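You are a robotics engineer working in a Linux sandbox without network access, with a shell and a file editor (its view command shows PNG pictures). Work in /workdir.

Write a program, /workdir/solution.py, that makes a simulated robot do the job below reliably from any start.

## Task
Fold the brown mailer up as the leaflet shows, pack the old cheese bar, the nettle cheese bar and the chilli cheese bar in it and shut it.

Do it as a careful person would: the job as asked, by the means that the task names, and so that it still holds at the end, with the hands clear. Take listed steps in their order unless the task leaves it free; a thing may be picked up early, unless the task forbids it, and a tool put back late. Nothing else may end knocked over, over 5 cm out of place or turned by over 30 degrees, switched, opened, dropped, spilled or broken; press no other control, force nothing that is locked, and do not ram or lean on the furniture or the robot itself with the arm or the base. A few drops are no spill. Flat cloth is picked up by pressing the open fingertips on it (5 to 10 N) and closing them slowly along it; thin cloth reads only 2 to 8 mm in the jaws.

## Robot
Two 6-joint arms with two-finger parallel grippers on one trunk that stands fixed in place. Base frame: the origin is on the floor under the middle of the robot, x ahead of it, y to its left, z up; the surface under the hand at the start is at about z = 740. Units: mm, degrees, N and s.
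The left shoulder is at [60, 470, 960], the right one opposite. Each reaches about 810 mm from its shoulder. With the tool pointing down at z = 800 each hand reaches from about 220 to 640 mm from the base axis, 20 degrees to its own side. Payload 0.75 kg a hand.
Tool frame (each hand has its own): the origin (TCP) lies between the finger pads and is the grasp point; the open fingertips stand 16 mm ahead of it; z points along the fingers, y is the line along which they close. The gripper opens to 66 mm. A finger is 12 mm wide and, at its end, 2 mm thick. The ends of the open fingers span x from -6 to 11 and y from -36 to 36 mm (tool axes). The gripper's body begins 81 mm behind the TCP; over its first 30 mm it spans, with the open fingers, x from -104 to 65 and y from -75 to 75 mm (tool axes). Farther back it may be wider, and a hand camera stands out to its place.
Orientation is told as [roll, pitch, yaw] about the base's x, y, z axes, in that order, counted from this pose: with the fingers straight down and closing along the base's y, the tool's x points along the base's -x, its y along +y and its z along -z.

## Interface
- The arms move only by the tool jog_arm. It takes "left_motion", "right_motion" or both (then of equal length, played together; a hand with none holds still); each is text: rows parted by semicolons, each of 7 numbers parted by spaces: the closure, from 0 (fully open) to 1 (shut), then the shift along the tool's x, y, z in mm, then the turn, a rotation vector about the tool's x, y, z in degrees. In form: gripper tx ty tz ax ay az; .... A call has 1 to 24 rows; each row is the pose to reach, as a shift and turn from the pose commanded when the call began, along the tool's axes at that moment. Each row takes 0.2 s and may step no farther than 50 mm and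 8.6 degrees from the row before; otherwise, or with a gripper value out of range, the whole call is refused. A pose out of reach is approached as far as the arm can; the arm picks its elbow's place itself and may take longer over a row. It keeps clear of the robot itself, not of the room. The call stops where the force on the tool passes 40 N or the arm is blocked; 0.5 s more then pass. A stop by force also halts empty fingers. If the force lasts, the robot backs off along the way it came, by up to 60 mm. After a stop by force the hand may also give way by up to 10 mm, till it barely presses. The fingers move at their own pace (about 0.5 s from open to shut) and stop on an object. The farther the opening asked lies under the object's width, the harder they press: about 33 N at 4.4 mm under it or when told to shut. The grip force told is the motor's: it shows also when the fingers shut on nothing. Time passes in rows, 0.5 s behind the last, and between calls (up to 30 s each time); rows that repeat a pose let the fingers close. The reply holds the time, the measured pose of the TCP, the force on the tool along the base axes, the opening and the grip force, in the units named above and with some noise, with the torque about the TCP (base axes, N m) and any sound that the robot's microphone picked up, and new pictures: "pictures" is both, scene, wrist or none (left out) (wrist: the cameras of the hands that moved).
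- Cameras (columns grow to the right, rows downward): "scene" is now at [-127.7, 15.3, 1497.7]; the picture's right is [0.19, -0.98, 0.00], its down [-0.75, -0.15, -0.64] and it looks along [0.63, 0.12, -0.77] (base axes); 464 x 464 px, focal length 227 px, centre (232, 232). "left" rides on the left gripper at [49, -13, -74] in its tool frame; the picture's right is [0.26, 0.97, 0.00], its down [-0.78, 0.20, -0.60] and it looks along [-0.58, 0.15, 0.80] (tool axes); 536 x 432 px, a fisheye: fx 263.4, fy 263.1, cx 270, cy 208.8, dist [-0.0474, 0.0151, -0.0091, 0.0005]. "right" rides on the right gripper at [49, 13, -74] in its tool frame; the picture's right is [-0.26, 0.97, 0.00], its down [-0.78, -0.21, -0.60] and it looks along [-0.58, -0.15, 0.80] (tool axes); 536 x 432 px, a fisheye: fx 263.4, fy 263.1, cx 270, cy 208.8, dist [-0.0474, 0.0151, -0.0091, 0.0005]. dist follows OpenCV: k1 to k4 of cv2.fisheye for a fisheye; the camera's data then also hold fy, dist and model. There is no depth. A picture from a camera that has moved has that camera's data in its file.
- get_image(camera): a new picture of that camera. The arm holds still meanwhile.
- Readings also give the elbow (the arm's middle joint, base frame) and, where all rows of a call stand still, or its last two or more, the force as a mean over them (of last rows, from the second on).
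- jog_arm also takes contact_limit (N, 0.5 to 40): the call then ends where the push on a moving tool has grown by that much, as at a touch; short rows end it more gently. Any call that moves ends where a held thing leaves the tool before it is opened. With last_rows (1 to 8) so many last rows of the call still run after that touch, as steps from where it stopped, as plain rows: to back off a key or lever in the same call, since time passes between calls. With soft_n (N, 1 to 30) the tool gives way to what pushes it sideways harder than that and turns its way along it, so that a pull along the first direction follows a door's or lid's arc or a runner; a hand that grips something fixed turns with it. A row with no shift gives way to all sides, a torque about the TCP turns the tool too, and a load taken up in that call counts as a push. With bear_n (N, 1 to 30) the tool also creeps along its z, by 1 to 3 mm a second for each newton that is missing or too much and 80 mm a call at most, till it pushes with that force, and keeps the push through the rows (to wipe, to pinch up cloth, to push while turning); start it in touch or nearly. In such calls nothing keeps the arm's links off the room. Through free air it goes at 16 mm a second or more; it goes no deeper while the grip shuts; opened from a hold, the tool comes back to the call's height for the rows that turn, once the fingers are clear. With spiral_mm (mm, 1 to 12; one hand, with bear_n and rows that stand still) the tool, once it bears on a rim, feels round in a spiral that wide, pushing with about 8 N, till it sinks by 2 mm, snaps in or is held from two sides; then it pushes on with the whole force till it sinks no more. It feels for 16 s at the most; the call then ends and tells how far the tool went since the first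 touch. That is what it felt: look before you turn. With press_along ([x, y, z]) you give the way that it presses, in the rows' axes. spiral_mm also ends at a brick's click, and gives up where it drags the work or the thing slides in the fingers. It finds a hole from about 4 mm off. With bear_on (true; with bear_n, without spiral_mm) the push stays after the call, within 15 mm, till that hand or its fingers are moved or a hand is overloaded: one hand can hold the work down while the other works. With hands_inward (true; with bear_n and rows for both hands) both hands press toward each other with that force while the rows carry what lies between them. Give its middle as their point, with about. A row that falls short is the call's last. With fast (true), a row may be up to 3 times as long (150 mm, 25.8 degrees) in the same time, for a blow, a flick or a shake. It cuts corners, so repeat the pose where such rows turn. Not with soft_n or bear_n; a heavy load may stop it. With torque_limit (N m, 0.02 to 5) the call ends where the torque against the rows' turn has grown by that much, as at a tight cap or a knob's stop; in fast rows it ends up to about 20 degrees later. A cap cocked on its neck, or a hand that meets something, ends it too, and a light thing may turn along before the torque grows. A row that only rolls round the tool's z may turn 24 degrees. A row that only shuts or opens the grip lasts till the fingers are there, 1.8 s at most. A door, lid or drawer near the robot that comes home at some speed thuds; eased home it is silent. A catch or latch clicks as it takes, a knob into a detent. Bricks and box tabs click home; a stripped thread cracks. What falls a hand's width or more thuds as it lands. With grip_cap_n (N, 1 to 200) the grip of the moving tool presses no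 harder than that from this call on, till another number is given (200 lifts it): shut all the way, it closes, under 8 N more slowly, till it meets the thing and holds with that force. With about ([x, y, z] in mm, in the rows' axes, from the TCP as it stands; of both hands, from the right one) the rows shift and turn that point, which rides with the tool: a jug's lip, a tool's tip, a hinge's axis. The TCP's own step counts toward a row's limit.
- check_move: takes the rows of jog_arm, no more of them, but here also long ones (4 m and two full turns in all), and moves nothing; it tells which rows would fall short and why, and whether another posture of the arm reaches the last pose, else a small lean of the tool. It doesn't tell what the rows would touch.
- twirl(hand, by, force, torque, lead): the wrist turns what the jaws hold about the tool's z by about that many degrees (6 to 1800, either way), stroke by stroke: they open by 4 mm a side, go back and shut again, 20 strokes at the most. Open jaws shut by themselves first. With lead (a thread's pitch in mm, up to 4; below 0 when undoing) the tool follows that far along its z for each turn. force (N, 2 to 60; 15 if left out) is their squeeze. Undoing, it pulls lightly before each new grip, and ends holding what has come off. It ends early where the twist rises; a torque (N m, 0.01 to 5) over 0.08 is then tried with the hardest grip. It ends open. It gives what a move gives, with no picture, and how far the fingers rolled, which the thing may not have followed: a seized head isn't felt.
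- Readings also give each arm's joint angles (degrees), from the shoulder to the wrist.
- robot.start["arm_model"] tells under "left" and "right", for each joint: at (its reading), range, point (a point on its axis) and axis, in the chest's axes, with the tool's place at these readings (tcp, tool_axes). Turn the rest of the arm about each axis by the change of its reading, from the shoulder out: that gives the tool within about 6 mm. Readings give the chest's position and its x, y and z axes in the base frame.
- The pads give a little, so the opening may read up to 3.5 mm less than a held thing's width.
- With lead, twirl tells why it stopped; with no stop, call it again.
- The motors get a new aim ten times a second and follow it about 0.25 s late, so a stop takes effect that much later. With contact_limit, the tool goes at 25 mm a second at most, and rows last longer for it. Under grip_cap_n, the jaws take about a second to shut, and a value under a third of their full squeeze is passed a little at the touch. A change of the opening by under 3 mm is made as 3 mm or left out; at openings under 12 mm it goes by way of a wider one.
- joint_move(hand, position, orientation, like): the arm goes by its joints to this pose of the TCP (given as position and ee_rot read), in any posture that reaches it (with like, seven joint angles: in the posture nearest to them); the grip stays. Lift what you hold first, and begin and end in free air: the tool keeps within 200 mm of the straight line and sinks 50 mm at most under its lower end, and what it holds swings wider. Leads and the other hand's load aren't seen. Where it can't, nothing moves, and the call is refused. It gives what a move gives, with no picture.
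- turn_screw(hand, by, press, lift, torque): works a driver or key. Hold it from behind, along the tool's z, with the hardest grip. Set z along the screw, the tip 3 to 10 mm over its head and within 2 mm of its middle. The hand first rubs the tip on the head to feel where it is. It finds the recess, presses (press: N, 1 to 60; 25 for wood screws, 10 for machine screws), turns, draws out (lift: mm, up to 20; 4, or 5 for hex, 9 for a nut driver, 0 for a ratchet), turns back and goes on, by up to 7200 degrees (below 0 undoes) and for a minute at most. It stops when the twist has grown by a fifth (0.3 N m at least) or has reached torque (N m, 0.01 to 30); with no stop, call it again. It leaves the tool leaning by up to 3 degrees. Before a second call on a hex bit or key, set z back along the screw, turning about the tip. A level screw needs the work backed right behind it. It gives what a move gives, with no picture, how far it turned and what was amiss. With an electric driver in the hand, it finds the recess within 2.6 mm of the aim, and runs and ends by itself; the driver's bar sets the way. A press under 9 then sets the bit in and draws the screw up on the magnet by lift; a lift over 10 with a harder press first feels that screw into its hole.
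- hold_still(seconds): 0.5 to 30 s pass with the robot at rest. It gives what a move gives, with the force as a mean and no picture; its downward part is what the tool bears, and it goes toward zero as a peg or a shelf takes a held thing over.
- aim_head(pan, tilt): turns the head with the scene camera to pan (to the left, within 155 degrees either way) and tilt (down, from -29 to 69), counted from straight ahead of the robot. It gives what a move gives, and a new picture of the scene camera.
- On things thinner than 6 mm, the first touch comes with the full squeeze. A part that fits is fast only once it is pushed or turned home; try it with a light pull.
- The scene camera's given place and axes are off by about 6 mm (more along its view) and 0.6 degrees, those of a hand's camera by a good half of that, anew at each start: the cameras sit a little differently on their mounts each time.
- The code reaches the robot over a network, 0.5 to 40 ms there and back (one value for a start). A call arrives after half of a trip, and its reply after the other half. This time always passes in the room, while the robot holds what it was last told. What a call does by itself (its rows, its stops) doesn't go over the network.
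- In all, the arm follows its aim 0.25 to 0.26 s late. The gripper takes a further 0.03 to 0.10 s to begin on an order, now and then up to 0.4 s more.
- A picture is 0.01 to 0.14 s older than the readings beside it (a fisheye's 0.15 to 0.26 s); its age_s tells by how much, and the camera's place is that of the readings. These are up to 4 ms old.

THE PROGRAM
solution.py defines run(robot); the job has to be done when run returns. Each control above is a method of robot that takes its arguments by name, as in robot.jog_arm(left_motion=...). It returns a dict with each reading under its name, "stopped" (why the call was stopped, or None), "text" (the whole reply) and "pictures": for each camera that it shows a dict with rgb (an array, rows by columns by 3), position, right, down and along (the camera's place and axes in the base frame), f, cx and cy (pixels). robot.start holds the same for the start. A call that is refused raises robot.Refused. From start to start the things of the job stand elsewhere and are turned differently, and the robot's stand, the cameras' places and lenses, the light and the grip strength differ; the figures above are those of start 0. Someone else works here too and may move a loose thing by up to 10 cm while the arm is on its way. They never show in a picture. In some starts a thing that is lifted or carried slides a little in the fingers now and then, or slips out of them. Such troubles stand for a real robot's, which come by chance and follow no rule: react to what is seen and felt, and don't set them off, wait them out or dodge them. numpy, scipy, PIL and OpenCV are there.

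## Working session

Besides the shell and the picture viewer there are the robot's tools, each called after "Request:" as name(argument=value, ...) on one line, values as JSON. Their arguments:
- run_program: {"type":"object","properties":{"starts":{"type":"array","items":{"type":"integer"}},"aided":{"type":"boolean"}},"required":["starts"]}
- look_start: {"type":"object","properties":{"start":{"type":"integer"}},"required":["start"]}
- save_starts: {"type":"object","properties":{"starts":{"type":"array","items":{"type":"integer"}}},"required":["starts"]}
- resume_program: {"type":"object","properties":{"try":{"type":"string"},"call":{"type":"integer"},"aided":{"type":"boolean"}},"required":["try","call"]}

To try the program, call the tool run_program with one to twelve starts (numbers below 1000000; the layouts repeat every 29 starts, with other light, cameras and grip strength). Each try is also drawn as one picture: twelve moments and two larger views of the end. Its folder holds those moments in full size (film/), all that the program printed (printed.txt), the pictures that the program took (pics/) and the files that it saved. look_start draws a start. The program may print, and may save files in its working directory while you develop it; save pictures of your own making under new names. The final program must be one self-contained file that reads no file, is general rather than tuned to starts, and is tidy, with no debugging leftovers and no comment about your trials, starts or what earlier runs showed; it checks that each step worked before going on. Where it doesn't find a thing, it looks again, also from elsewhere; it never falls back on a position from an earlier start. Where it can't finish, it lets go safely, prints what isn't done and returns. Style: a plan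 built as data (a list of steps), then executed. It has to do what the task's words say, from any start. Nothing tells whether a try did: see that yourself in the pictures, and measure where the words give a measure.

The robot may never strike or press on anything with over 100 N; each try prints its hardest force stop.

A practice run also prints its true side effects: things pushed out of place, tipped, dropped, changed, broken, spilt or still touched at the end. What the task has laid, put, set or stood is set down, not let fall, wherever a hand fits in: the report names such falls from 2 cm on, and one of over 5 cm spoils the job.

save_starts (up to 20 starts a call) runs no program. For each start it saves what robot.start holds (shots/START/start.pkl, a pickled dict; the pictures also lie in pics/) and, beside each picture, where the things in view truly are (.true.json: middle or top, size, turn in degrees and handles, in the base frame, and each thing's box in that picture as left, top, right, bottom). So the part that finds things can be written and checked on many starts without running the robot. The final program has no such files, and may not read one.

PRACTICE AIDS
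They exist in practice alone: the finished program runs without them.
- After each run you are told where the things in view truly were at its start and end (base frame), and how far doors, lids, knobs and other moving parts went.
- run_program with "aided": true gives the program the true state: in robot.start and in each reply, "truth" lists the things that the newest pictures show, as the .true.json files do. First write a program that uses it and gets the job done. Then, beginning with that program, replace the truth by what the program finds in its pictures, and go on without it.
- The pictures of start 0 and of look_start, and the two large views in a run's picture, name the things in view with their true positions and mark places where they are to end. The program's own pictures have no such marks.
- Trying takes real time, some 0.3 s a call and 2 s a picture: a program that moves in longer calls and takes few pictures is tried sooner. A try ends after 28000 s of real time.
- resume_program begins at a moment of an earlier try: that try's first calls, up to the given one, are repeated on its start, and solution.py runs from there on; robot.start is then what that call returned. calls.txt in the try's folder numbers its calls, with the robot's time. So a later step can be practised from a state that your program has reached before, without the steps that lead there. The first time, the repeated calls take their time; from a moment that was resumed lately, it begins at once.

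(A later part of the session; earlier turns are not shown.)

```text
truly, at the start (base frame, mm): brown mailer middle [321.0, -53.0, 741.0], turned -106.0 degrees; old cheese bar middle [398.0, 216.0, 749.0], turned 112.0 degrees; brown mailer inside top [325.0, -54.0, 743.0], turned -106.0 degrees; nettle cheese bar middle [301.0, 350.0, 749.0], turned 75.0 degrees; chilli cheese bar middle [443.0, -408.0, 749.0], turned -170.0 degrees; brown mailer back wall middle [406.0, -78.0, 741.0], turned to -0.0 degrees (shut 90.0, open 0.0); brown mailer right outer wall middle [285.0, -181.0, 741.0], turned to -0.0 degrees (shut 90.0, open 0.0); brown mailer right back ear middle [370.0, -198.0, 741.0], turned to 0.0 degrees (shut 90.0, open 0.0); brown mailer right wall top middle [275.0, -213.0, 741.0], turned to 0.0 degrees (shut 90.0, open 0.0); brown mailer left inner wall middle [376.0, 137.0, 741.0], turned to 0.0 degrees (shut 90.0, open 0.0); brown mailer left wall top middle [367.0, 106.0, 741.0], turned to 0.0 degrees (shut 90.0, open 0.0); brown mailer left front ear middle [272.0, 92.0, 741.0], turned to -0.0 degrees (shut 90.0, open 0.0); brown mailer front wall middle [236.0, -29.0, 741.0], turned to 0.0 degrees (shut 90.0, open 0.0); brown mailer left outer wall middle [358.0, 75.0, 741.0], turned to -0.0 degrees (shut 90.0, open 0.0); brown mailer right front ear middle [203.0, -150.0, 741.0], turned to -0.0 degrees (shut 90.0, open 0.0); brown mailer right inner wall middle [267.0, -244.0, 741.0], turned to 0.0 degrees (shut 90.0, open 0.0)
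truly, at the end (base frame, mm): brown mailer right wall top middle [398.0, -101.0, 801.0], turned to 86.5 degrees (shut 90.0, open 0.0); brown mailer left wall top middle [388.0, 99.0, 801.0], turned to 88.3 degrees (shut 90.0, open 0.0); brown mailer right outer wall middle [398.0, -105.0, 771.0], turned to 89.5 degrees (shut 90.0, open 0.0); brown mailer right inner wall middle [398.0, -98.0, 772.0], turned to 92.8 degrees (shut 90.0, open 0.0); brown mailer left outer wall middle [388.0, 102.0, 771.0], turned to 89.5 degrees (shut 90.0, open 0.0); brown mailer left lid wing middle [389.0, 90.0, 776.0], turned to 91.3 degrees (shut 90.0, open 0.0)
truly, parts that move: brown mailer back wall turns from 90 (shut) to 0 (open) degrees: -0 at the start, -0 to 143 on the way, 91.1 at the end; brown mailer right outer wall turns from 90 (shut) to 0 (open) degrees: -0 at the start, -0.1 to 91.4 on the way, 89.5 at the end; brown mailer right back ear turns from 90 (shut) to 0 (open) degrees: 0 at the start, -17.5 to 147.4 on the way, 89.5 at the end; brown mailer right wall top turns from 90 (shut) to 0 (open) degrees: 0 at the start, -0.1 to 92.5 on the way, 86.5 at the end; brown mailer left inner wall turns from 90 (shut) to 0 (open) degrees: 0 at the start, 0 to 106.2 on the way, 91 at the end; brown mailer left wall top turns from 90 (shut) to 0 (open) degrees: 0 at the start, -0.2 to 99.4 on the way, 88.3 at the end; brown mailer left front ear turns from 90 (shut) to 0 (open) degrees: -0 at the start, -18.3 to 143.2 on the way, 89.5 at the end; brown mailer front wall turns from 90 (shut) to 0 (open) degrees: 0 at the start, 0 to 142.9 on the way, 89.3 at the end
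done

start 56: the program ran to its end; ended at 1310 s after 843 calls; force stops 0; side effects: none; picture: runs/086_start56/film.png
truly, at the start (base frame, mm): brown mailer middle [282.0, -78.0, 741.0], turned -110.0 degrees; old cheese bar middle [533.0, 317.0, 749.0], turned -171.0 degrees; brown mailer inside top [286.0, -80.0, 743.0], turned -110.0 degrees; nettle cheese bar middle [339.0, 312.0, 749.0], turned 156.0 degrees; chilli cheese bar middle [351.0, -342.0, 749.0], turned 39.0 degrees; brown mailer left inner wall middle [351.0, 108.0, 741.0], turned to 0.0 degrees (shut 90.0, open 0.0); brown mailer left wall top middle [340.0, 77.0, 741.0], turned to 0.0 degrees (shut 90.0, open 0.0); brown mailer back wall middle [366.0, -109.0, 741.0], turned to -0.0 degrees (shut 90.0, open 0.0); brown mailer right back ear middle [321.0, -227.0, 741.0], turned to 0.0 degrees (shut 90.0, open 0.0); brown mailer left outer wall middle [329.0, 46.0, 741.0], turned to -0.0 degrees (shut 90.0, open 0.0); brown mailer lid middle [447.0, -139.0, 741.0], turned to -0.0 degrees (shut 90.0, open 0.0); brown mailer right outer wall middle [236.0, -203.0, 741.0], turned to -0.0 degrees (shut 90.0, open 0.0); brown mailer left front ear middle [244.0, 70.0, 741.0], turned to -0.0 degrees (shut 90.0, open 0.0); brown mailer right lid wing middle [409.0, -246.0, 741.0], turned to 0.0 degrees (shut 90.0, open 0.0); brown mailer right wall top middle [225.0, -234.0, 741.0], turned to 0.0 degrees (shut 90.0, open 0.0); brown mailer front wall middle [200.0, -48.0, 741.0], turned to 0.0 degrees (shut 90.0, open 0.0)
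truly, at the end (base frame, mm): brown mailer right wall top middle [402.0, -108.0, 801.0], turned to 87.1 degrees (shut 90.0, open 0.0); brown mailer left wall top middle [396.0, 92.0, 801.0], turned to 87.8 degrees (shut 90.0, open 0.0); brown mailer right outer wall middle [402.0, -111.0, 771.0], turned to 89.5 degrees (shut 90.0, open 0.0); brown mailer right inner wall middle [402.0, -104.0, 772.0], turned to 92.2 degrees (shut 90.0, open 0.0); brown mailer left outer wall middle [396.0, 96.0, 771.0], turned to 89.5 degrees (shut 90.0, open 0.0); brown mailer left lid wing middle [397.0, 83.0, 776.0], turned to 93.4 degrees (shut 90.0, open 0.0)
truly, parts that move: brown mailer left inner wall turns from 90 (shut) to 0 (open) degrees: 0 at the start, 0 to 107.7 on the way, 91.5 at the end; brown mailer left wall top turns from 90 (shut) to 0 (open) degrees: 0 at the start, -0.1 to 99.3 on the way, 87.8 at the end; brown mailer back wall turns from 90 (shut) to 0 (open) degrees: -0 at the start, -0 to 143.2 on the way, 91.2 at the end; brown mailer right back ear turns from 90 (shut) to 0 (open) degrees: 0 at the start, -17.3 to 147.1 on the way, 89.5 at the end; brown mailer left outer wall turns from 90 (shut) to 0 (open) degrees: -0 at the start, -0.1 to 90.4 on the way, 89.5 at the end; brown mailer lid turns from 90 (shut) to 0 (open) degrees: -0 at the start, -1.2 to 91.2 on the way, 91.1 at the end; brown mailer right outer wall turns from 90 (shut) to 0 (open) degrees: -0 at the start, -0.1 to 90.4 on the way, 89.5 at the end; brown mailer left front ear turns from 90 (shut) to 0 (open) degrees: -0 at the start, -20.3 to 144.6 on the way, 89.5 at the end
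done

start 34: the program ran to its end; ended at 1235 s after 805 calls; force stops 0; side effects: none; picture: runs/086_start34/film.png
truly, at the start (base frame, mm): brown mailer middle [252.0, 9.0, 741.0], turned -84.0 degrees; old cheese bar middle [403.0, 258.0, 749.0], turned 100.0 degrees; brown mailer inside top [256.0, 10.0, 743.0], turned -84.0 degrees; nettle cheese bar middle [379.0, 394.0, 749.0], turned -50.0 degrees; chilli cheese bar middle [295.0, -309.0, 749.0], turned -134.0 degrees; brown mailer right back ear middle [351.0, -108.0, 741.0], turned to 0.0 degrees (shut 90.0, open 0.0); brown mailer back wall middle [341.0, 18.0, 741.0], turned to -0.0 degrees (shut 90.0, open 0.0); brown mailer left lid wing middle [417.0, 140.0, 741.0], turned to 0.0 degrees (shut 90.0, open 0.0); brown mailer left back ear middle [327.0, 143.0, 741.0], turned to 0.0 degrees (shut 90.0, open 0.0); brown mailer right lid wing middle [439.0, -87.0, 741.0], turned to 0.0 degrees (shut 90.0, open 0.0); brown mailer lid middle [427.0, 27.0, 741.0], turned to -0.0 degrees (shut 90.0, open 0.0); brown mailer right outer wall middle [265.0, -123.0, 741.0], turned to -0.0 degrees (shut 90.0, open 0.0); brown mailer left inner wall middle [233.0, 207.0, 741.0], turned to 0.0 degrees (shut 90.0, open 0.0); brown mailer right wall top middle [269.0, -156.0, 741.0], turned to 0.0 degrees (shut 90.0, open 0.0); brown mailer left wall top middle [236.0, 174.0, 741.0], turned to 0.0 degrees (shut 90.0, open 0.0); brown mailer right inner wall middle [272.0, -188.0, 741.0], turned to 0.0 degrees (shut 90.0, open 0.0)
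truly, at the end (base frame, mm): brown mailer left wall top middle [391.0, 103.0, 801.0], turned to 87.0 degrees (shut 90.0, open 0.0); brown mailer right wall top middle [382.0, -97.0, 801.0], turned to 87.3 degrees (shut 90.0, open 0.0); brown mailer left outer wall middle [391.0, 107.0, 771.0], turned to 89.5 degrees (shut 90.0, open 0.0); brown mailer left lid wing middle [391.0, 94.0, 777.0], turned to 93.3 degrees (shut 90.0, open 0.0); brown mailer right outer wall middle [381.0, -100.0, 771.0], turned to 89.5 degrees (shut 90.0, open 0.0); brown mailer right inner wall middle [382.0, -93.0, 772.0], turned to 92.0 degrees (shut 90.0, open 0.0)
truly, parts that move: brown mailer right back ear turns from 90 (shut) to 0 (open) degrees: 0 at the start, -1.1 to 147.6 on the way, 89.5 at the end; brown mailer back wall turns from 90 (shut) to 0 (open) degrees: -0 at the start, -0 to 142.5 on the way, 91.3 at the end; brown mailer left lid wing turns from 90 (shut) to 0 (open) degrees: 0 at the start, -0.2 to 157.2 on the way, 93.3 at the end; brown mailer left back ear turns from 90 (shut) to 0 (open) degrees: 0 at the start, -16.2 to 144.4 on the way, 89.5 at the end; brown mailer right lid wing turns from 90 (shut) to 0 (open) degrees: 0 at the start, 0 to 159.2 on the way, 94.1 at the end; brown mailer lid turns from 90 (shut) to 0 (open) degrees: -0 at the start, -1.3 to 91.1 on the way, 91 at the end; brown mailer right outer wall turns from 90 (shut) to 0 (open) degrees: -0 at the start, -0.1 to 90.5 on the way, 89.5 at the end; brown mailer left inner wall turns from 90 (shut) to 0 (open) degrees: 0 at the start, 0 to 106.4 on the way, 92.3 at the end
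done

start 41: the program ran to its end; ended at 1182 s after 769 calls; force stops 0; side effects: none; picture: runs/086_start41/film.png
truly, at the start (base frame, mm): brown mailer middle [259.0, -102.0, 741.0], turned -96.0 degrees; old cheese bar middle [441.0, 177.0, 749.0], turned -132.0 degrees; brown mailer inside top [263.0, -102.0, 743.0], turned -96.0 degrees; nettle cheese bar middle [337.0, 247.0, 749.0], turned 65.0 degrees; chilli cheese bar middle [308.0, -491.0, 749.0], turned -114.0 degrees; brown mailer right back ear middle [332.0, -237.0, 741.0], turned to 0.0 degrees (shut 90.0, open 0.0); brown mailer right lid wing middle [422.0, -235.0, 741.0], turned to 0.0 degrees (shut 90.0, open 0.0); brown mailer right outer wall middle [244.0, -234.0, 741.0], turned to -0.0 degrees (shut 90.0, open 0.0); brown mailer right wall top middle [240.0, -267.0, 741.0], turned to 0.0 degrees (shut 90.0, open 0.0); brown mailer right inner wall middle [237.0, -299.0, 741.0], turned to 0.0 degrees (shut 90.0, open 0.0); brown mailer left inner wall middle [281.0, 95.0, 741.0], turned to 0.0 degrees (shut 90.0, open 0.0); brown mailer left wall top middle [278.0, 63.0, 741.0], turned to 0.0 degrees (shut 90.0, open 0.0); brown mailer back wall middle [347.0, -112.0, 741.0], turned to -0.0 degrees (shut 90.0, open 0.0); brown mailer left back ear middle [360.0, 14.0, 741.0], turned to 0.0 degrees (shut 90.0, open 0.0); brown mailer left outer wall middle [274.0, 30.0, 741.0], turned to -0.0 degrees (shut 90.0, open 0.0); brown mailer lid middle [433.0, -122.0, 741.0], turned to -0.0 degrees (shut 90.0, open 0.0)
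truly, at the end (base frame, mm): brown mailer right wall top middle [396.0, -115.0, 801.0], turned to 87.1 degrees (shut 90.0, open 0.0); brown mailer right outer wall middle [396.0, -118.0, 771.0], turned to 89.5 degrees (shut 90.0, open 0.0); brown mailer right inner wall middle [396.0, -111.0, 772.0], turned to 92.2 degrees (shut 90.0, open 0.0); brown mailer left wall top middle [394.0, 86.0, 801.0], turned to 87.9 degrees (shut 90.0, open 0.0); brown mailer left outer wall middle [394.0, 89.0, 771.0], turned to 89.5 degrees (shut 90.0, open 0.0); brown mailer left lid wing middle [394.0, 76.0, 777.0], turned to 92.9 degrees (shut 90.0, open 0.0)
truly, parts that move: brown mailer right back ear turns from 90 (shut) to 0 (open) degrees: 0 at the start, -17.6 to 147.2 on the way, 89.5 at the end; brown mailer right lid wing turns from 90 (shut) to 0 (open) degrees: 0 at the start, 0 to 157.2 on the way, 93.2 at the end; brown mailer right outer wall turns from 90 (shut) to 0 (open) degrees: -0 at the start, -0.1 to 90.5 on the way, 89.5 at the end; brown mailer right wall top turns from 90 (shut) to 0 (open) degrees: 0 at the start, 0 to 97.6 on the way, 87.1 at the end; brown mailer right inner wall turns from 90 (shut) to 0 (open) degrees: 0 at the start, 0 to 110.6 on the way, 92.2 at the end; brown mailer left inner wall turns from 90 (shut) to 0 (open) degrees: 0 at the start, 0 to 106.3 on the way, 91.4 at the end; brown mailer left wall top turns from 90 (shut) to 0 (open) degrees: 0 at the start, 0 to 99.4 on the way, 87.9 at the end; brown mailer back wall turns from 90 (shut) to 0 (open) degrees: -0 at the start, -0 to 142.3 on the way, 91.3 at the end
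done

start 49: the program ran to its end; ended at 1235 s after 812 calls; force stops 0; side effects: none; picture: runs/086_start49/film.png
truly, at the start (base frame, mm): brown mailer middle [349.0, 52.0, 741.0], turned -130.0 degrees; old cheese bar middle [326.0, 443.0, 749.0], turned 44.0 degrees; brown mailer inside top [352.0, 50.0, 743.0], turned -130.0 degrees; nettle cheese bar middle [490.0, 349.0, 749.0], turned 94.0 degrees; chilli cheese bar middle [375.0, -298.0, 749.0], turned 103.0 degrees; brown mailer left front ear middle [363.0, 205.0, 741.0], turned to -0.0 degrees (shut 90.0, open 0.0); brown mailer left inner wall middle [476.0, 204.0, 741.0], turned to 0.0 degrees (shut 90.0, open 0.0); brown mailer left wall top middle [455.0, 180.0, 741.0], turned to 0.0 degrees (shut 90.0, open 0.0); brown mailer left outer wall middle [434.0, 154.0, 741.0], turned to -0.0 degrees (shut 90.0, open 0.0); brown mailer right outer wall middle [263.0, -50.0, 741.0], turned to -0.0 degrees (shut 90.0, open 0.0); brown mailer right wall top middle [242.0, -75.0, 741.0], turned to 0.0 degrees (shut 90.0, open 0.0); brown mailer right back ear middle [335.0, -100.0, 741.0], turned to 0.0 degrees (shut 90.0, open 0.0); brown mailer right front ear middle [201.0, 12.0, 741.0], turned to -0.0 degrees (shut 90.0, open 0.0); brown mailer right inner wall middle [221.0, -100.0, 741.0], turned to 0.0 degrees (shut 90.0, open 0.0); brown mailer front wall middle [281.0, 109.0, 741.0], turned to 0.0 degrees (shut 90.0, open 0.0); brown mailer back wall middle [417.0, -5.0, 741.0], turned to -0.0 degrees (shut 90.0, open 0.0)
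truly, at the end (base frame, mm): brown mailer left wall top middle [404.0, 105.0, 801.0], turned to 86.6 degrees (shut 90.0, open 0.0); brown mailer right wall top middle [386.0, -95.0, 801.0], turned to 86.1 degrees (shut 90.0, open 0.0); brown mailer left outer wall middle [404.0, 108.0, 771.0], turned to 89.5 degrees (shut 90.0, open 0.0); brown mailer right outer wall middle [385.0, -98.0, 771.0], turned to 89.5 degrees (shut 90.0, open 0.0); brown mailer right inner wall middle [386.0, -91.0, 772.0], turned to 93.2 degrees (shut 90.0, open 0.0); brown mailer left lid wing middle [403.0, 95.0, 777.0], turned to 93.9 degrees (shut 90.0, open 0.0)
truly, parts that move: brown mailer left front ear turns from 90 (shut) to 0 (open) degrees: -0 at the start, -13.9 to 146.1 on the way, 89.5 at the end; brown mailer left inner wall turns from 90 (shut) to 0 (open) degrees: 0 at the start, 0 to 107.1 on the way, 92.7 at the end; brown mailer left wall top turns from 90 (shut) to 0 (open) degrees: 0 at the start, 0 to 99.5 on the way, 86.6 at the end; brown mailer left outer wall turns from 90 (shut) to 0 (open) degrees: -0 at the start, -0.1 to 90.4 on the way, 89.5 at the end; brown mailer right outer wall turns from 90 (shut) to 0 (open) degrees: -0 at the start, -0.1 to 91.7 on the way, 89.5 at the end; brown mailer right wall top turns from 90 (shut) to 0 (open) degrees: 0 at the start, -0.1 to 90.8 on the way, 86.1 at the end; brown mailer right back ear turns from 90 (shut) to 0 (open) degrees: 0 at the start, -6.2 to 148 on the way, 89.5 at the end; brown mailer right front ear turns from 90 (shut) to 0 (open) degrees: -0 at the start, -13.9 to 147.4 on the way, 89.5 at the end
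done

start 32: the program ran to its end; ended at 1259 s after 808 calls; force stops 0; side effects: none; picture: runs/086_start32/film.png
truly, at the start (base frame, mm): brown mailer middle [324.0, -38.0, 741.0], turned -92.0 degrees; old cheese bar middle [474.0, 174.0, 749.0], turned 117.0 degrees; brown mailer inside top [328.0, -38.0, 743.0], turned -92.0 degrees; nettle cheese bar middle [381.0, 240.0, 749.0], turned 75.0 degrees; chilli cheese bar middle [524.0, -335.0, 749.0], turned 174.0 degrees; brown mailer left inner wall middle [331.0, 160.0, 741.0], turned to 0.0 degrees (shut 90.0, open 0.0); brown mailer left wall top middle [330.0, 128.0, 741.0], turned to 0.0 degrees (shut 90.0, open 0.0); brown mailer right outer wall middle [319.0, -171.0, 741.0], turned to -0.0 degrees (shut 90.0, open 0.0); brown mailer left outer wall middle [328.0, 95.0, 741.0], turned to -0.0 degrees (shut 90.0, open 0.0); brown mailer right wall top middle [318.0, -204.0, 741.0], turned to 0.0 degrees (shut 90.0, open 0.0); brown mailer right back ear middle [406.0, -167.0, 741.0], turned to 0.0 degrees (shut 90.0, open 0.0); brown mailer left front ear middle [241.0, 91.0, 741.0], turned to -0.0 degrees (shut 90.0, open 0.0); brown mailer right front ear middle [232.0, -161.0, 741.0], turned to -0.0 degrees (shut 90.0, open 0.0); brown mailer right inner wall middle [317.0, -236.0, 741.0], turned to 0.0 degrees (shut 90.0, open 0.0); brown mailer left back ear middle [415.0, 85.0, 741.0], turned to 0.0 degrees (shut 90.0, open 0.0); brown mailer back wall middle [412.0, -41.0, 741.0], turned to -0.0 degrees (shut 90.0, open 0.0)
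truly, at the end (base frame, mm): brown mailer right wall top middle [400.0, -108.0, 801.0], turned to 85.7 degrees (shut 90.0, open 0.0); brown mailer right outer wall middle [401.0, -111.0, 771.0], turned to 89.5 degrees (shut 90.0, open 0.0); brown mailer left wall top middle [389.0, 92.0, 801.0], turned to 87.6 degrees (shut 90.0, open 0.0); brown mailer right inner wall middle [400.0, -104.0, 772.0], turned to 93.6 degrees (shut 90.0, open 0.0); brown mailer left outer wall middle [389.0, 96.0, 771.0], turned to 89.5 degrees (shut 90.0, open 0.0); brown mailer left lid wing middle [389.0, 83.0, 778.0], turned to 93.4 degrees (shut 90.0, open 0.0)
truly, parts that move: brown mailer left inner wall turns from 90 (shut) to 0 (open) degrees: 0 at the start, 0 to 106.9 on the way, 91.7 at the end; brown mailer left wall top turns from 90 (shut) to 0 (open) degrees: 0 at the start, 0 to 99.4 on the way, 87.6 at the end; brown mailer right outer wall turns from 90 (shut) to 0 (open) degrees: -0 at the start, -0.1 to 91.4 on the way, 89.5 at the end; brown mailer left outer wall turns from 90 (shut) to 0 (open) degrees: -0 at the start, -0.1 to 90.3 on the way, 89.5 at the end; brown mailer right wall top turns from 90 (shut) to 0 (open) degrees: 0 at the start, 0 to 92 on the way, 85.7 at the end; brown mailer right back ear turns from 90 (shut) to 0 (open) degrees: 0 at the start, -17.7 to 147.5 on the way, 89.5 at the end; brown mailer left front ear turns from 90 (shut) to 0 (open) degrees: -0 at the start, -14.3 to 145.7 on the way, 89.5 at the end; brown mailer right front ear turns from 90 (shut) to 0 (open) degrees: -0 at the start, -14.3 to 147 on the way, 89.5 at the end
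done

start 36: the program ran to its end; ended at 1316 s after 844 calls; force stops 0; side effects: none; picture: runs/086_start36/film.png
truly, at the start (base frame, mm): brown mailer middle [374.0, 99.0, 741.0], turned -116.0 degrees; old cheese bar middle [374.0, 410.0, 749.0], turned 154.0 degrees; brown mailer inside top [378.0, 97.0, 743.0], turned -116.0 degrees; nettle cheese bar middle [506.0, 431.0, 749.0], turned 176.0 degrees; chilli cheese bar middle [487.0, -292.0, 749.0], turned 177.0 degrees; brown mailer right outer wall middle [316.0, -20.0, 741.0], turned to -0.0 degrees (shut 90.0, open 0.0); brown mailer right wall top middle [302.0, -50.0, 741.0], turned to 0.0 degrees (shut 90.0, open 0.0); brown mailer right front ear middle [241.0, 24.0, 741.0], turned to -0.0 degrees (shut 90.0, open 0.0); brown mailer right inner wall middle [287.0, -79.0, 741.0], turned to 0.0 degrees (shut 90.0, open 0.0); brown mailer left front ear middle [351.0, 251.0, 741.0], turned to -0.0 degrees (shut 90.0, open 0.0); brown mailer left inner wall middle [461.0, 277.0, 741.0], turned to 0.0 degrees (shut 90.0, open 0.0); brown mailer right back ear middle [397.0, -52.0, 741.0], turned to 0.0 degrees (shut 90.0, open 0.0); brown mailer left wall top middle [447.0, 248.0, 741.0], turned to 0.0 degrees (shut 90.0, open 0.0); brown mailer left outer wall middle [432.0, 219.0, 741.0], turned to -0.0 degrees (shut 90.0, open 0.0); brown mailer front wall middle [295.0, 138.0, 741.0], turned to 0.0 degrees (shut 90.0, open 0.0); brown mailer back wall middle [454.0, 60.0, 741.0], turned to -0.0 degrees (shut 90.0, open 0.0)
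truly, at the end (base frame, mm): brown mailer left wall top middle [383.0, 114.0, 801.0], turned to 87.6 degrees (shut 90.0, open 0.0); brown mailer left outer wall middle [383.0, 117.0, 771.0], turned to 89.5 degrees (shut 90.0, open 0.0); brown mailer left lid wing middle [383.0, 105.0, 777.0], turned to 90.3 degrees (shut 90.0, open 0.0); brown mailer right wall top middle [382.0, -87.0, 801.0], turned to 87.2 degrees (shut 90.0, open 0.0); brown mailer right outer wall middle [382.0, -90.0, 771.0], turned to 89.5 degrees (shut 90.0, open 0.0); brown mailer right inner wall middle [382.0, -83.0, 772.0], turned to 92.1 degrees (shut 90.0, open 0.0)
truly, parts that move: brown mailer right outer wall turns from 90 (shut) to 0 (open) degrees: -0 at the start, -0.1 to 91.5 on the way, 89.5 at the end; brown mailer right wall top turns from 90 (shut) to 0 (open) degrees: 0 at the start, -0.4 to 88.5 on the way, 87.2 at the end; brown mailer right front ear turns from 90 (shut) to 0 (open) degrees: -0 at the start, -22.4 to 148.9 on the way, 89.5 at the end; brown mailer right inner wall turns from 90 (shut) to 0 (open) degrees: 0 at the start, -0.2 to 110.3 on the way, 92.1 at the end; brown mailer left front ear turns from 90 (shut) to 0 (open) degrees: -0 at the start, -22.4 to 146.4 on the way, 89.5 at the end; brown mailer left inner wall turns from 90 (shut) to 0 (open) degrees: 0 at the start, 0 to 107.5 on the way, 91.7 at the end; brown mailer right back ear turns from 90 (shut) to 0 (open) degrees: 0 at the start, -1.2 to 147.1 on the way, 89.5 at the end; brown mailer left wall top turns from 90 (shut) to 0 (open) degrees: 0 at the start, 0 to 99.9 on the way, 87.6 at the end
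done

start 51: the program ran to its end; ended at 1203 s after 768 calls; force stops 0; side effects: none; picture: runs/086_start51/film.png
truly, at the start (base frame, mm): brown mailer middle [353.0, 81.0, 741.0], turned -100.0 degrees; old cheese bar middle [450.0, 474.0, 749.0], turned 86.0 degrees; brown mailer inside top [357.0, 80.0, 743.0], turned -100.0 degrees; nettle cheese bar middle [560.0, 316.0, 749.0], turned 177.0 degrees; chilli cheese bar middle [532.0, -158.0, 749.0], turned 78.0 degrees; brown mailer right outer wall middle [331.0, -50.0, 741.0], turned to -0.0 degrees (shut 90.0, open 0.0); brown mailer right wall top middle [325.0, -83.0, 741.0], turned to 0.0 degrees (shut 90.0, open 0.0); brown mailer right back ear middle [418.0, -58.0, 741.0], turned to 0.0 degrees (shut 90.0, open 0.0); brown mailer right inner wall middle [320.0, -115.0, 741.0], turned to 0.0 degrees (shut 90.0, open 0.0); brown mailer right front ear middle [246.0, -29.0, 741.0], turned to -0.0 degrees (shut 90.0, open 0.0); brown mailer back wall middle [441.0, 66.0, 741.0], turned to -0.0 degrees (shut 90.0, open 0.0); brown mailer front wall middle [266.0, 96.0, 741.0], turned to 0.0 degrees (shut 90.0, open 0.0); brown mailer right lid wing middle [508.0, -61.0, 741.0], turned to 0.0 degrees (shut 90.0, open 0.0); brown mailer left inner wall middle [387.0, 276.0, 741.0], turned to 0.0 degrees (shut 90.0, open 0.0); brown mailer left wall top middle [381.0, 244.0, 741.0], turned to 0.0 degrees (shut 90.0, open 0.0); brown mailer left outer wall middle [376.0, 212.0, 741.0], turned to -0.0 degrees (shut 90.0, open 0.0)
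truly, at the end (base frame, mm): brown mailer left wall top middle [391.0, 110.0, 801.0], turned to 87.8 degrees (shut 90.0, open 0.0); brown mailer left outer wall middle [391.0, 114.0, 771.0], turned to 89.5 degrees (shut 90.0, open 0.0); brown mailer right wall top middle [390.0, -90.0, 801.0], turned to 87.2 degrees (shut 90.0, open 0.0); brown mailer left lid wing middle [391.0, 101.0, 777.0], turned to 92.2 degrees (shut 90.0, open 0.0); brown mailer right outer wall middle [390.0, -94.0, 771.0], turned to 89.5 degrees (shut 90.0, open 0.0); brown mailer right inner wall middle [390.0, -86.0, 772.0], turned to 92.1 degrees (shut 90.0, open 0.0)
truly, parts that move: brown mailer right outer wall turns from 90 (shut) to 0 (open) degrees: -0 at the start, -0.1 to 90.9 on the way, 89.5 at the end; brown mailer right wall top turns from 90 (shut) to 0 (open) degrees: 0 at the start, 0 to 96.6 on the way, 87.2 at the end; brown mailer right back ear turns from 90 (shut) to 0 (open) degrees: 0 at the start, -5.5 to 147.4 on the way, 89.5 at the end; brown mailer right inner wall turns from 90 (shut) to 0 (open) degrees: 0 at the start, 0 to 110.4 on the way, 92.1 at the end; brown mailer right front ear turns from 90 (shut) to 0 (open) degrees: -0 at the start, -16.9 to 145.6 on the way, 89.5 at the end; brown mailer back wall turns from 90 (shut) to 0 (open) degrees: -0 at the start, -0 to 143.5 on the way, 91.3 at the end; brown mailer front wall turns from 90 (shut) to 0 (open) degrees: 0 at the start, 0 to 142.4 on the way, 89.2 at the end; brown mailer right lid wing turns from 90 (shut) to 0 (open) degrees: 0 at the start, 0 to 154.9 on the way, 91.8 at the end
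done

start 40: the program ran to its end; ended at 1032 s after 688 calls; force stops 1, the hardest at 52 N; side effects: none; picture: runs/086_start40/film.png
truly, at the start (base frame, mm): brown mailer middle [342.0, -30.0, 741.0], turned -74.0 degrees; old cheese bar middle [581.0, 212.0, 749.0], turned 157.0 degrees; brown mailer inside top [346.0, -29.0, 743.0], turned -74.0 degrees; nettle cheese bar middle [538.0, 345.0, 749.0], turned -44.0 degrees; chilli cheese bar middle [528.0, -352.0, 749.0], turned -137.0 degrees; brown mailer right outer wall middle [378.0, -158.0, 741.0], turned to -0.0 degrees (shut 90.0, open 0.0); brown mailer left back ear middle [392.0, 115.0, 741.0], turned to 0.0 degrees (shut 90.0, open 0.0); brown mailer right front ear middle [292.0, -175.0, 741.0], turned to -0.0 degrees (shut 90.0, open 0.0); brown mailer left inner wall middle [289.0, 161.0, 741.0], turned to 0.0 degrees (shut 90.0, open 0.0); brown mailer left wall top middle [298.0, 130.0, 741.0], turned to 0.0 degrees (shut 90.0, open 0.0); brown mailer right wall top middle [387.0, -190.0, 741.0], turned to 0.0 degrees (shut 90.0, open 0.0); brown mailer left outer wall middle [307.0, 98.0, 741.0], turned to -0.0 degrees (shut 90.0, open 0.0); brown mailer front wall middle [257.0, -54.0, 741.0], turned to 0.0 degrees (shut 90.0, open 0.0); brown mailer left lid wing middle [482.0, 127.0, 741.0], turned to 0.0 degrees (shut 90.0, open 0.0); brown mailer right inner wall middle [395.0, -221.0, 741.0], turned to 0.0 degrees (shut 90.0, open 0.0); brown mailer right back ear middle [460.0, -128.0, 741.0], turned to 0.0 degrees (shut 90.0, open 0.0)
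truly, at the end (base frame, mm): brown mailer middle [388.0, -85.0, 741.0], turned -86.0 degrees; old cheese bar middle [453.0, 428.0, 749.0], turned -155.0 degrees; brown mailer inside top [392.0, -84.0, 743.0], turned -86.0 degrees; nettle cheese bar middle [538.0, 345.0, 749.0], turned -44.0 degrees; chilli cheese bar middle [517.0, -345.0, 749.0], turned -137.0 degrees; brown mailer right lid wing middle [455.0, -194.0, 859.0], turned to 1.4 degrees (shut 90.0, open 0.0); brown mailer right wall top middle [395.0, -185.0, 801.0], turned to 86.8 degrees (shut 90.0, open 0.0); brown mailer right front ear middle [362.0, -187.0, 770.0], turned to 89.5 degrees (shut 90.0, open 0.0); brown mailer right outer wall middle [395.0, -188.0, 771.0], turned to 89.5 degrees (shut 90.0, open 0.0); brown mailer right inner wall middle [394.0, -181.0, 772.0], turned to 92.5 degrees (shut 90.0, open 0.0); brown mailer right back ear middle [428.0, -182.0, 770.0], turned to 89.5 degrees (shut 90.0, open 0.0); brown mailer tuck flap middle [449.0, -80.0, 941.0], turned to -0.0 degrees (shut 90.0, open 0.0); brown mailer lid middle [448.0, -80.0, 858.0], turned to 0.2 degrees (shut 90.0, open 0.0); brown mailer front wall middle [329.0, -88.0, 771.0], turned to 89.3 degrees (shut 90.0, open 0.0)
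truly, parts that move: brown mailer right outer wall turns from 90 (shut) to 0 (open) degrees: -0 at the start, -0.6 to 91.5 on the way, 89.5 at the end; brown mailer left back ear turns from 90 (shut) to 0 (open) degrees: 0 at the start, -1.2 to 149.1 on the way, 89.5 at the end; brown mailer right front ear turns from 90 (shut) to 0 (open) degrees: -0 at the start, -23.6 to 146.4 on the way, 89.5 at the end; brown mailer left inner wall turns from 90 (shut) to 0 (open) degrees: 0 at the start, -0.4 to 106.1 on the way, 91.6 at the end; brown mailer left wall top turns from 90 (shut) to 0 (open) degrees: 0 at the start, -0.7 to 98.8 on the way, 87.7 at the end; brown mailer right wall top turns from 90 (shut) to 0 (open) degrees: 0 at the start, 0 to 89.3 on the way, 86.8 at the end; brown mailer left outer wall turns from 90 (shut) to 0 (open) degrees: -0 at the start, -1.6 to 90.3 on the way, 89.5 at the end; brown mailer front wall turns from 90 (shut) to 0 (open) degrees: 0 at the start, 0 to 144.8 on the way, 89.3 at the end
not done: pack the old cheese bar; pack the nettle cheese bar; pack the chilli cheese bar; bend the lid's left wing and its tuck; bend the lid's right
```

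```bash
cd /workdir && for s in 47 40; do echo "#### $s"; grep -n -v -E '^\s+(old|nettle|chilli) [0-9]' runs/086_start$s/log.txt | cut -c1-190 | awk '/stand the walls/{f=1} f' | head -90; done
```

```text
#### 47
59:== 533 stand the walls upright lead 1
60:549 hold -8,-42,4 e2,2,0 F7,6,20 op0
61:554 front -90,140,85 e1,-1,1 F3,-5,-5 op0 f=84
62:561 back 85,190,110 e-0,4,1 F6,-3,-5 op0 Rw=2 b=84
63:579 LOOK 376,7,-7 d0.6,1.5,-0.1 m0.95/1248 f=85? b=83? Rbe=83(86)
64:== 579 roll the right side wall in lead 1
65:593 pinch -8,166,3 e1,1,0 F-1,4,26 op60 M372,7 y-7 z742 t0
66:601 lifted -8,166,3 e1,5,1 F-3,5,32 op55 Ri=33
67:617 LOOK 377,9,-7 d0.6,1.0,0.1 m0.96/1249 Rbe=82(86) Ri=17(14)
68:633 hold -8,-42,4 e-1,3,0 F2,2,21 op0 M374,10 y-7 z741 t0 Ri=14
69:642 bent -25,85,53 e3,-3,9 F-5,10,19 op34 Rbe=109 Rfe=113 Ri=27 Ro=92 Rt=74
70:   shut (90.3,70.0,110.1) foot 97.0,2.9 op8.3 ff29 F [ 4.  8. -3.]
71:   light (90.2,72.2,107.9) foot 96.9,2.7 op9.4 ff3 F [-5. -6.  6.]
72:   open (89.8,69.5,109.1) foot 95.5,3.0 op30.4 ff0 F [-1.  0. -5.]
73:666 ridge -24,97,65 e1,0,-0 F6,-8,21 op0 M377,10 y-7 z742 t0 Rbe=90 Rfe=90 Ri=108 Ro=90 Rt=70
74:   pressed (89.8,69.6,108.8) foot 95.3,3.0 op0.0 ff21 F [ 0. -1. -6.]
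75:   shut (90.3,68.8,111.2) foot 97.0,3.0 op8.3 ff28 F [-3. -6.  3.]
76:   light (90.2,70.3,109.7) foot 96.9,2.9 op9.4 ff3 F [-3. -5.  7.]
77:   open (88.2,63.8,90.9) foot 71.9,10.3 op29.9 ff0 F [ 0. -0. -6.]
78:687 ridge -24,97,58 e-12,11,-22 F2,-5,10 op8 M422,-125 y265 z742 t0 Ri=113 Rt=67 b=83 f=83 l=-9
79:   pressed (90.1,65.8,114.0) foot 96.9,3.4 op8.2 ff28 F [ 0. -0. -6.]
80:roll the right side wall in: stopped in row 8 (right hand): the force on the tool passed its limit at 40 N (the readings are from after the stop); the commanded pose is now the measured o
81:720 LOOK 357,15,-10 d0.4,1.7,-0.5 m0.92/1261 Rbe=82(86) Ro=52 Rt=42(46) Ri=72(62)
82:== 720 roll the right side wall in lead 1
83:737 hold -8,-42,4 e1,2,0 F3,3,18 op0 M353,15 y-10 z741 t0 Ri=62 Ro=52 Rt=46 f=84 l=-1
84:roll the right side wall in: stopped in row 11 (right hand): the force on the tool passed its limit at 41 N (the readings are from after the stop); the commanded pose is now the measured 
85:770 LOOK 363,-70,-29 d0.5,0.2,-0.2 m0.92/1170 Ro=51 Rt=41(46) Ri=71(65)
86:== 770 roll the right side wall in lead 1
87:roll the right side wall in: the right hand cannot reach
88:789 LOOK 363,-69,-29 d0.4,0.8,-0.1 m0.92/1153 Rt=41(46) Ri=72(65)
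89:not done: roll the right side wall in; roll the left side wall in; pack the old cheese bar; pack the nettle cheese bar; pack the chilli cheese bar; bend the lid's left wing and its tuck; 
#### 40
61:== 549 stand the walls upright lead -1
62:563 hold -8,-42,4 e-0,-1,0 F3,5,19 op0
63:568 front -90,140,85 e-1,-1,1 F5,-2,-6 op0 f=86
64:575 back 85,190,110 e1,-1,1 F8,0,-4 op0 Rw=2 b=84
65:591 LOOK 383,-87,4 d-1.6,0.4,0.5 m0.93/1250 f=87? b=83? Rbe=83(88)
66:== 591 roll the right side wall in lead -1
67:606 pinch -8,166,2 e0,-0,-0 F-7,4,28 op62
68:615 lifted -8,166,2 e1,-1,0 F-2,2,26 op60 Rfe=94 Ri=32 Rt=4
69:632 LOOK 383,-87,4 d-1.8,-0.1,0.6 m0.94/1244 Rfe=83(87) Rbe=82(88) Ri=15
70:646 hold -8,-42,4 e1,-0,0 F2,1,17 op0 Ri=12 Rt=1
71:656 bent -25,85,53 e2,-1,6 F-9,8,23 op35 Rbe=101 Rfe=110 Ri=32 Ro=92 Rt=75
72:   shut (90.3,69.7,110.3) foot 96.9,2.9 op8.4 ff28 F [ 5.  7. -3.]
73:   light (90.1,77.2,103.0) foot 96.9,2.1 op9.6 ff3 F [-5. -5. 10.]
74:   open (89.6,77.1,102.0) foot 95.7,2.2 op30.4 ff0 F [ 5.  5. -3.]
75:680 ridge -24,97,63 e-0,-1,-0 F5,-4,29 op0 M384,-80 y4 z741 t0 Rbe=90 Rfe=90 Ri=93 Ro=90 Rt=86 b=88 f=88 click, click
76:   pressed (89.5,86.8,92.5) foot 95.8,1.0 op0.0 ff22 F [-1. -1. -4.]
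77:698 LOOK 386,-85,4 d-1.4,0.0,0.5 m0.92/1148 Ro=88
78:== 698 roll the left side wall in lead -1
79:714 pinch -8,166,3 e1,1,-0 F-2,3,27 op59 click, click
80:722 lifted -8,166,3 e1,5,0 F-5,8,29 op54 Li=33
81:738 LOOK 387,-87,4 d-0.6,-0.3,0.4 m0.92/1141 Lt=3(-0) Li=15
82:753 hold -8,-42,3 e2,1,-0 F-0,0,21 op0 Li=13 M384,-82 y4 z741 t0
83:764 bent -25,85,53 e-1,-0,-2 F-5,8,11 op33 Lfe=89 Li=34 Lo=88 Lt=99
84:   shut (90.3,74.1,106.1) foot 97.0,2.4 op8.7 ff24 F [  5. -11.  -2.]
85:   light (90.3,80.2,100.1) foot 96.9,1.7 op9.6 ff3 F [-5.  7. 11.]
86:   open (89.6,80.4,98.8) foot 95.8,1.8 op29.6 ff0 F [ 2. -2. -5.]
87:788 ridge -24,97,63 e-0,-0,0 F6,-10,33 op0 Li=92 Lt=88 M389,-86 y4 z742 t0 click, click
88:   pressed (89.5,87.7,91.6) foot 95.8,0.9 op0.0 ff21 F [ 3. -4. -4.]
89:808 LOOK 391,-90,3 d-0.5,0.4,0.3 m0.89/1018 Lo=88
90:== 808 pack the old cheese bar lead -1
91:   in box old 0.41 [ 341.7 -136.4   96. ] [-118.2 -557.4   71. ]
95:    old left 180 16 0.82 [461.6 421.5  24. ] [ 1.7  0.5 -1. ]
96:832 grip 2,0,6 e0,1,-1 F0,0,6 op46 click, click
97:pack the old cheese bar: the left hand cannot reach
98:837 down 2,0,5 e-1,0,0 F-2,1,6 op46
99:863 LOOK 392,-90,3 d-0.4,0.5,0.3 m0.90/1062 
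100:   in box old 0.42 [ 341.5 -134.4   94. ] [-116.4 -555.4   69. ]
101:== 863 pack the old cheese bar lead -1
102:   in box old 0.42 [ 341.5 -134.4   94. ] [-116.4 -555.4   69. ]
106:    old left 180 16 0.82 [460.2 421.6  24. ] [ 2.2  0.6 -1. ]
107:886 grip 2,0,6 e1,1,-1 F-2,2,4 op46
108:pack the old cheese bar: the left hand cannot reach
109:892 down 2,0,5 e-0,1,0 F1,0,4 op46
110:918 LOOK 392,-90,3 d-0.3,0.4,0.3 m0.90/1063 
111:   in box old 0.41 [ 341.6 -134.5   94. ] [-117.3 -556.5   69. ]
112:== 918 pack the old cheese bar lead -1
113:   in box old 0.41 [ 341.6 -134.5   94. ] [-117.3 -556.5   69. ]
117:    old left 180 16 0.82 [460.  422.6  24. ] [ 1.1  0.6 -1. ]
118:941 grip 2,0,6 e1,0,0 F0,-1,3 op46
119:pack the old cheese bar: the left hand cannot reach
120:947 down 2,0,5 e-1,1,1 F-2,0,6 op46
121:973 LOOK 391,-90,3 d-0.5,0.5,0.3 m0.90/1047 
122:   in box old 0.41 [ 341.5 -134.4   94. ] [-115.5 -556.5   69. ]
123:== 973 pack the old cheese bar lead -1
124:   in box old 0.41 [ 341.5 -134.4   94. ] [-115.5 -556.5   69. ]
128:    old left 180 16 0.82 [459.5 422.4  24. ] [ 2.6  0.3 -1. ]
129:996 grip 2,0,6 e-0,1,-1 F-2,1,4 op46
130:pack the old cheese bar: the left hand cannot reach
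131:1002 down 2,0,5 e-1,1,-0 F-2,0,4 op46
132:1028 LOOK 392,-90,3 d-0.3,0.4,0.3 m0.90/1047 
133:   in box old 0.42 [ 341.6 -134.5   94. ] [-115.3 -557.5   69. ]
134:not done: pack the old cheese bar; pack the nettle cheese bar; pack the chilli cheese bar; bend the lid's left wing and its tuck; bend the lid's right wing and its tuck; bend the tuck sq
```

```bash
cd /workdir && for d in runs/086_start*; do echo "## $d $(grep -h drop $d/log.txt | tr -d '\n' | sed 's/np.float64//g') $(grep -h calibrated $d/log.txt | tr '\n' ' ')"; grep -h -E '^[a-z].*: ' $d/log.txt | cut -c1-200; grep '^==' $d/log.txt | sed 's/== [0-9]* //; s/ lead.*//' | uniq -c | awk '$1>1'; done
```

```text
## runs/086_start32    drop [(0.5), (1.5)] calibrated 1.0 [8, 8] 
## runs/086_start34    drop [(0.3), (1.2)] calibrated 1.0 [8, 8] 
## runs/086_start36    drop [(0.4), (0.9)] calibrated 1.0 [8, 8] 
pack the old cheese bar: the fingers missed the old bar
      2 pack the old cheese bar
## runs/086_start40    drop [(-0.4), (1.5)] calibrated 1.0 [8, 8] 
raise the front wall: stopped in row 3 (right hand): the force on the tool passed its limit at 52 N (the readings are from after the stop); the commanded pose is now the measured one
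pack the old cheese bar: the left hand cannot reach
pack the old cheese bar: the left hand cannot reach
pack the old cheese bar: the left hand cannot reach
pack the old cheese bar: the left hand cannot reach
not done: pack the old cheese bar; pack the nettle cheese bar; pack the chilli cheese bar; bend the lid's left wing and its tuck; bend the lid's right wing and its tuck; bend the tuck square; tuck the
      2 raise the front wall
      4 pack the old cheese bar
## runs/086_start41    drop [(-0.2), (1.8)] calibrated 1.0 [8, 8] 
## runs/086_start44    drop [(0.3), (0.5)] calibrated 1.0 [8, 8] 
roll the left side wall in: stopped in row 3 (left hand): the force on the tool passed its limit at 42 N (the readings are from after the stop); the commanded pose is now the measured one
      2 roll the left side wall in
## runs/086_start45    drop [(-0.2), (1.8)] calibrated 1.0 [8, 8] 
pack the nettle cheese bar: the fingers missed the nettle bar
      2 pack the nettle cheese bar
## runs/086_start47    drop [(0.3), (0.9)] calibrated 1.0 [8, 8] 
roll the right side wall in: stopped in row 8 (right hand): the force on the tool passed its limit at 40 N (the readings are from after the stop); the commanded pose is now the measured one
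roll the right side wall in: stopped in row 11 (right hand): the force on the tool passed its limit at 41 N (the readings are from after the stop); the commanded pose is now the measured one
roll the right side wall in: the right hand cannot reach
not done: roll the right side wall in; roll the left side wall in; pack the old cheese bar; pack the nettle cheese bar; pack the chilli cheese bar; bend the lid's left wing and its tuck; bend the lid'
      3 roll the right side wall in
## runs/086_start49    drop [(1.2), (0.9)] calibrated 1.0 [8, 8] 
lay the blank out: the fingers missed the nettle bar
      2 lay the blank out
## runs/086_start51    drop [(0.2), (1.1)] calibrated 1.0 [8, 8] 
## runs/086_start54    drop [(0.3), (1.4)] calibrated 1.0 [8, 8] 
## runs/086_start56    drop [(0.3), (0.7)] calibrated 1.0 [8, 8] 
pack the chilli cheese bar: the fingers missed the chilli bar
      2 pack the chilli cheese bar
```

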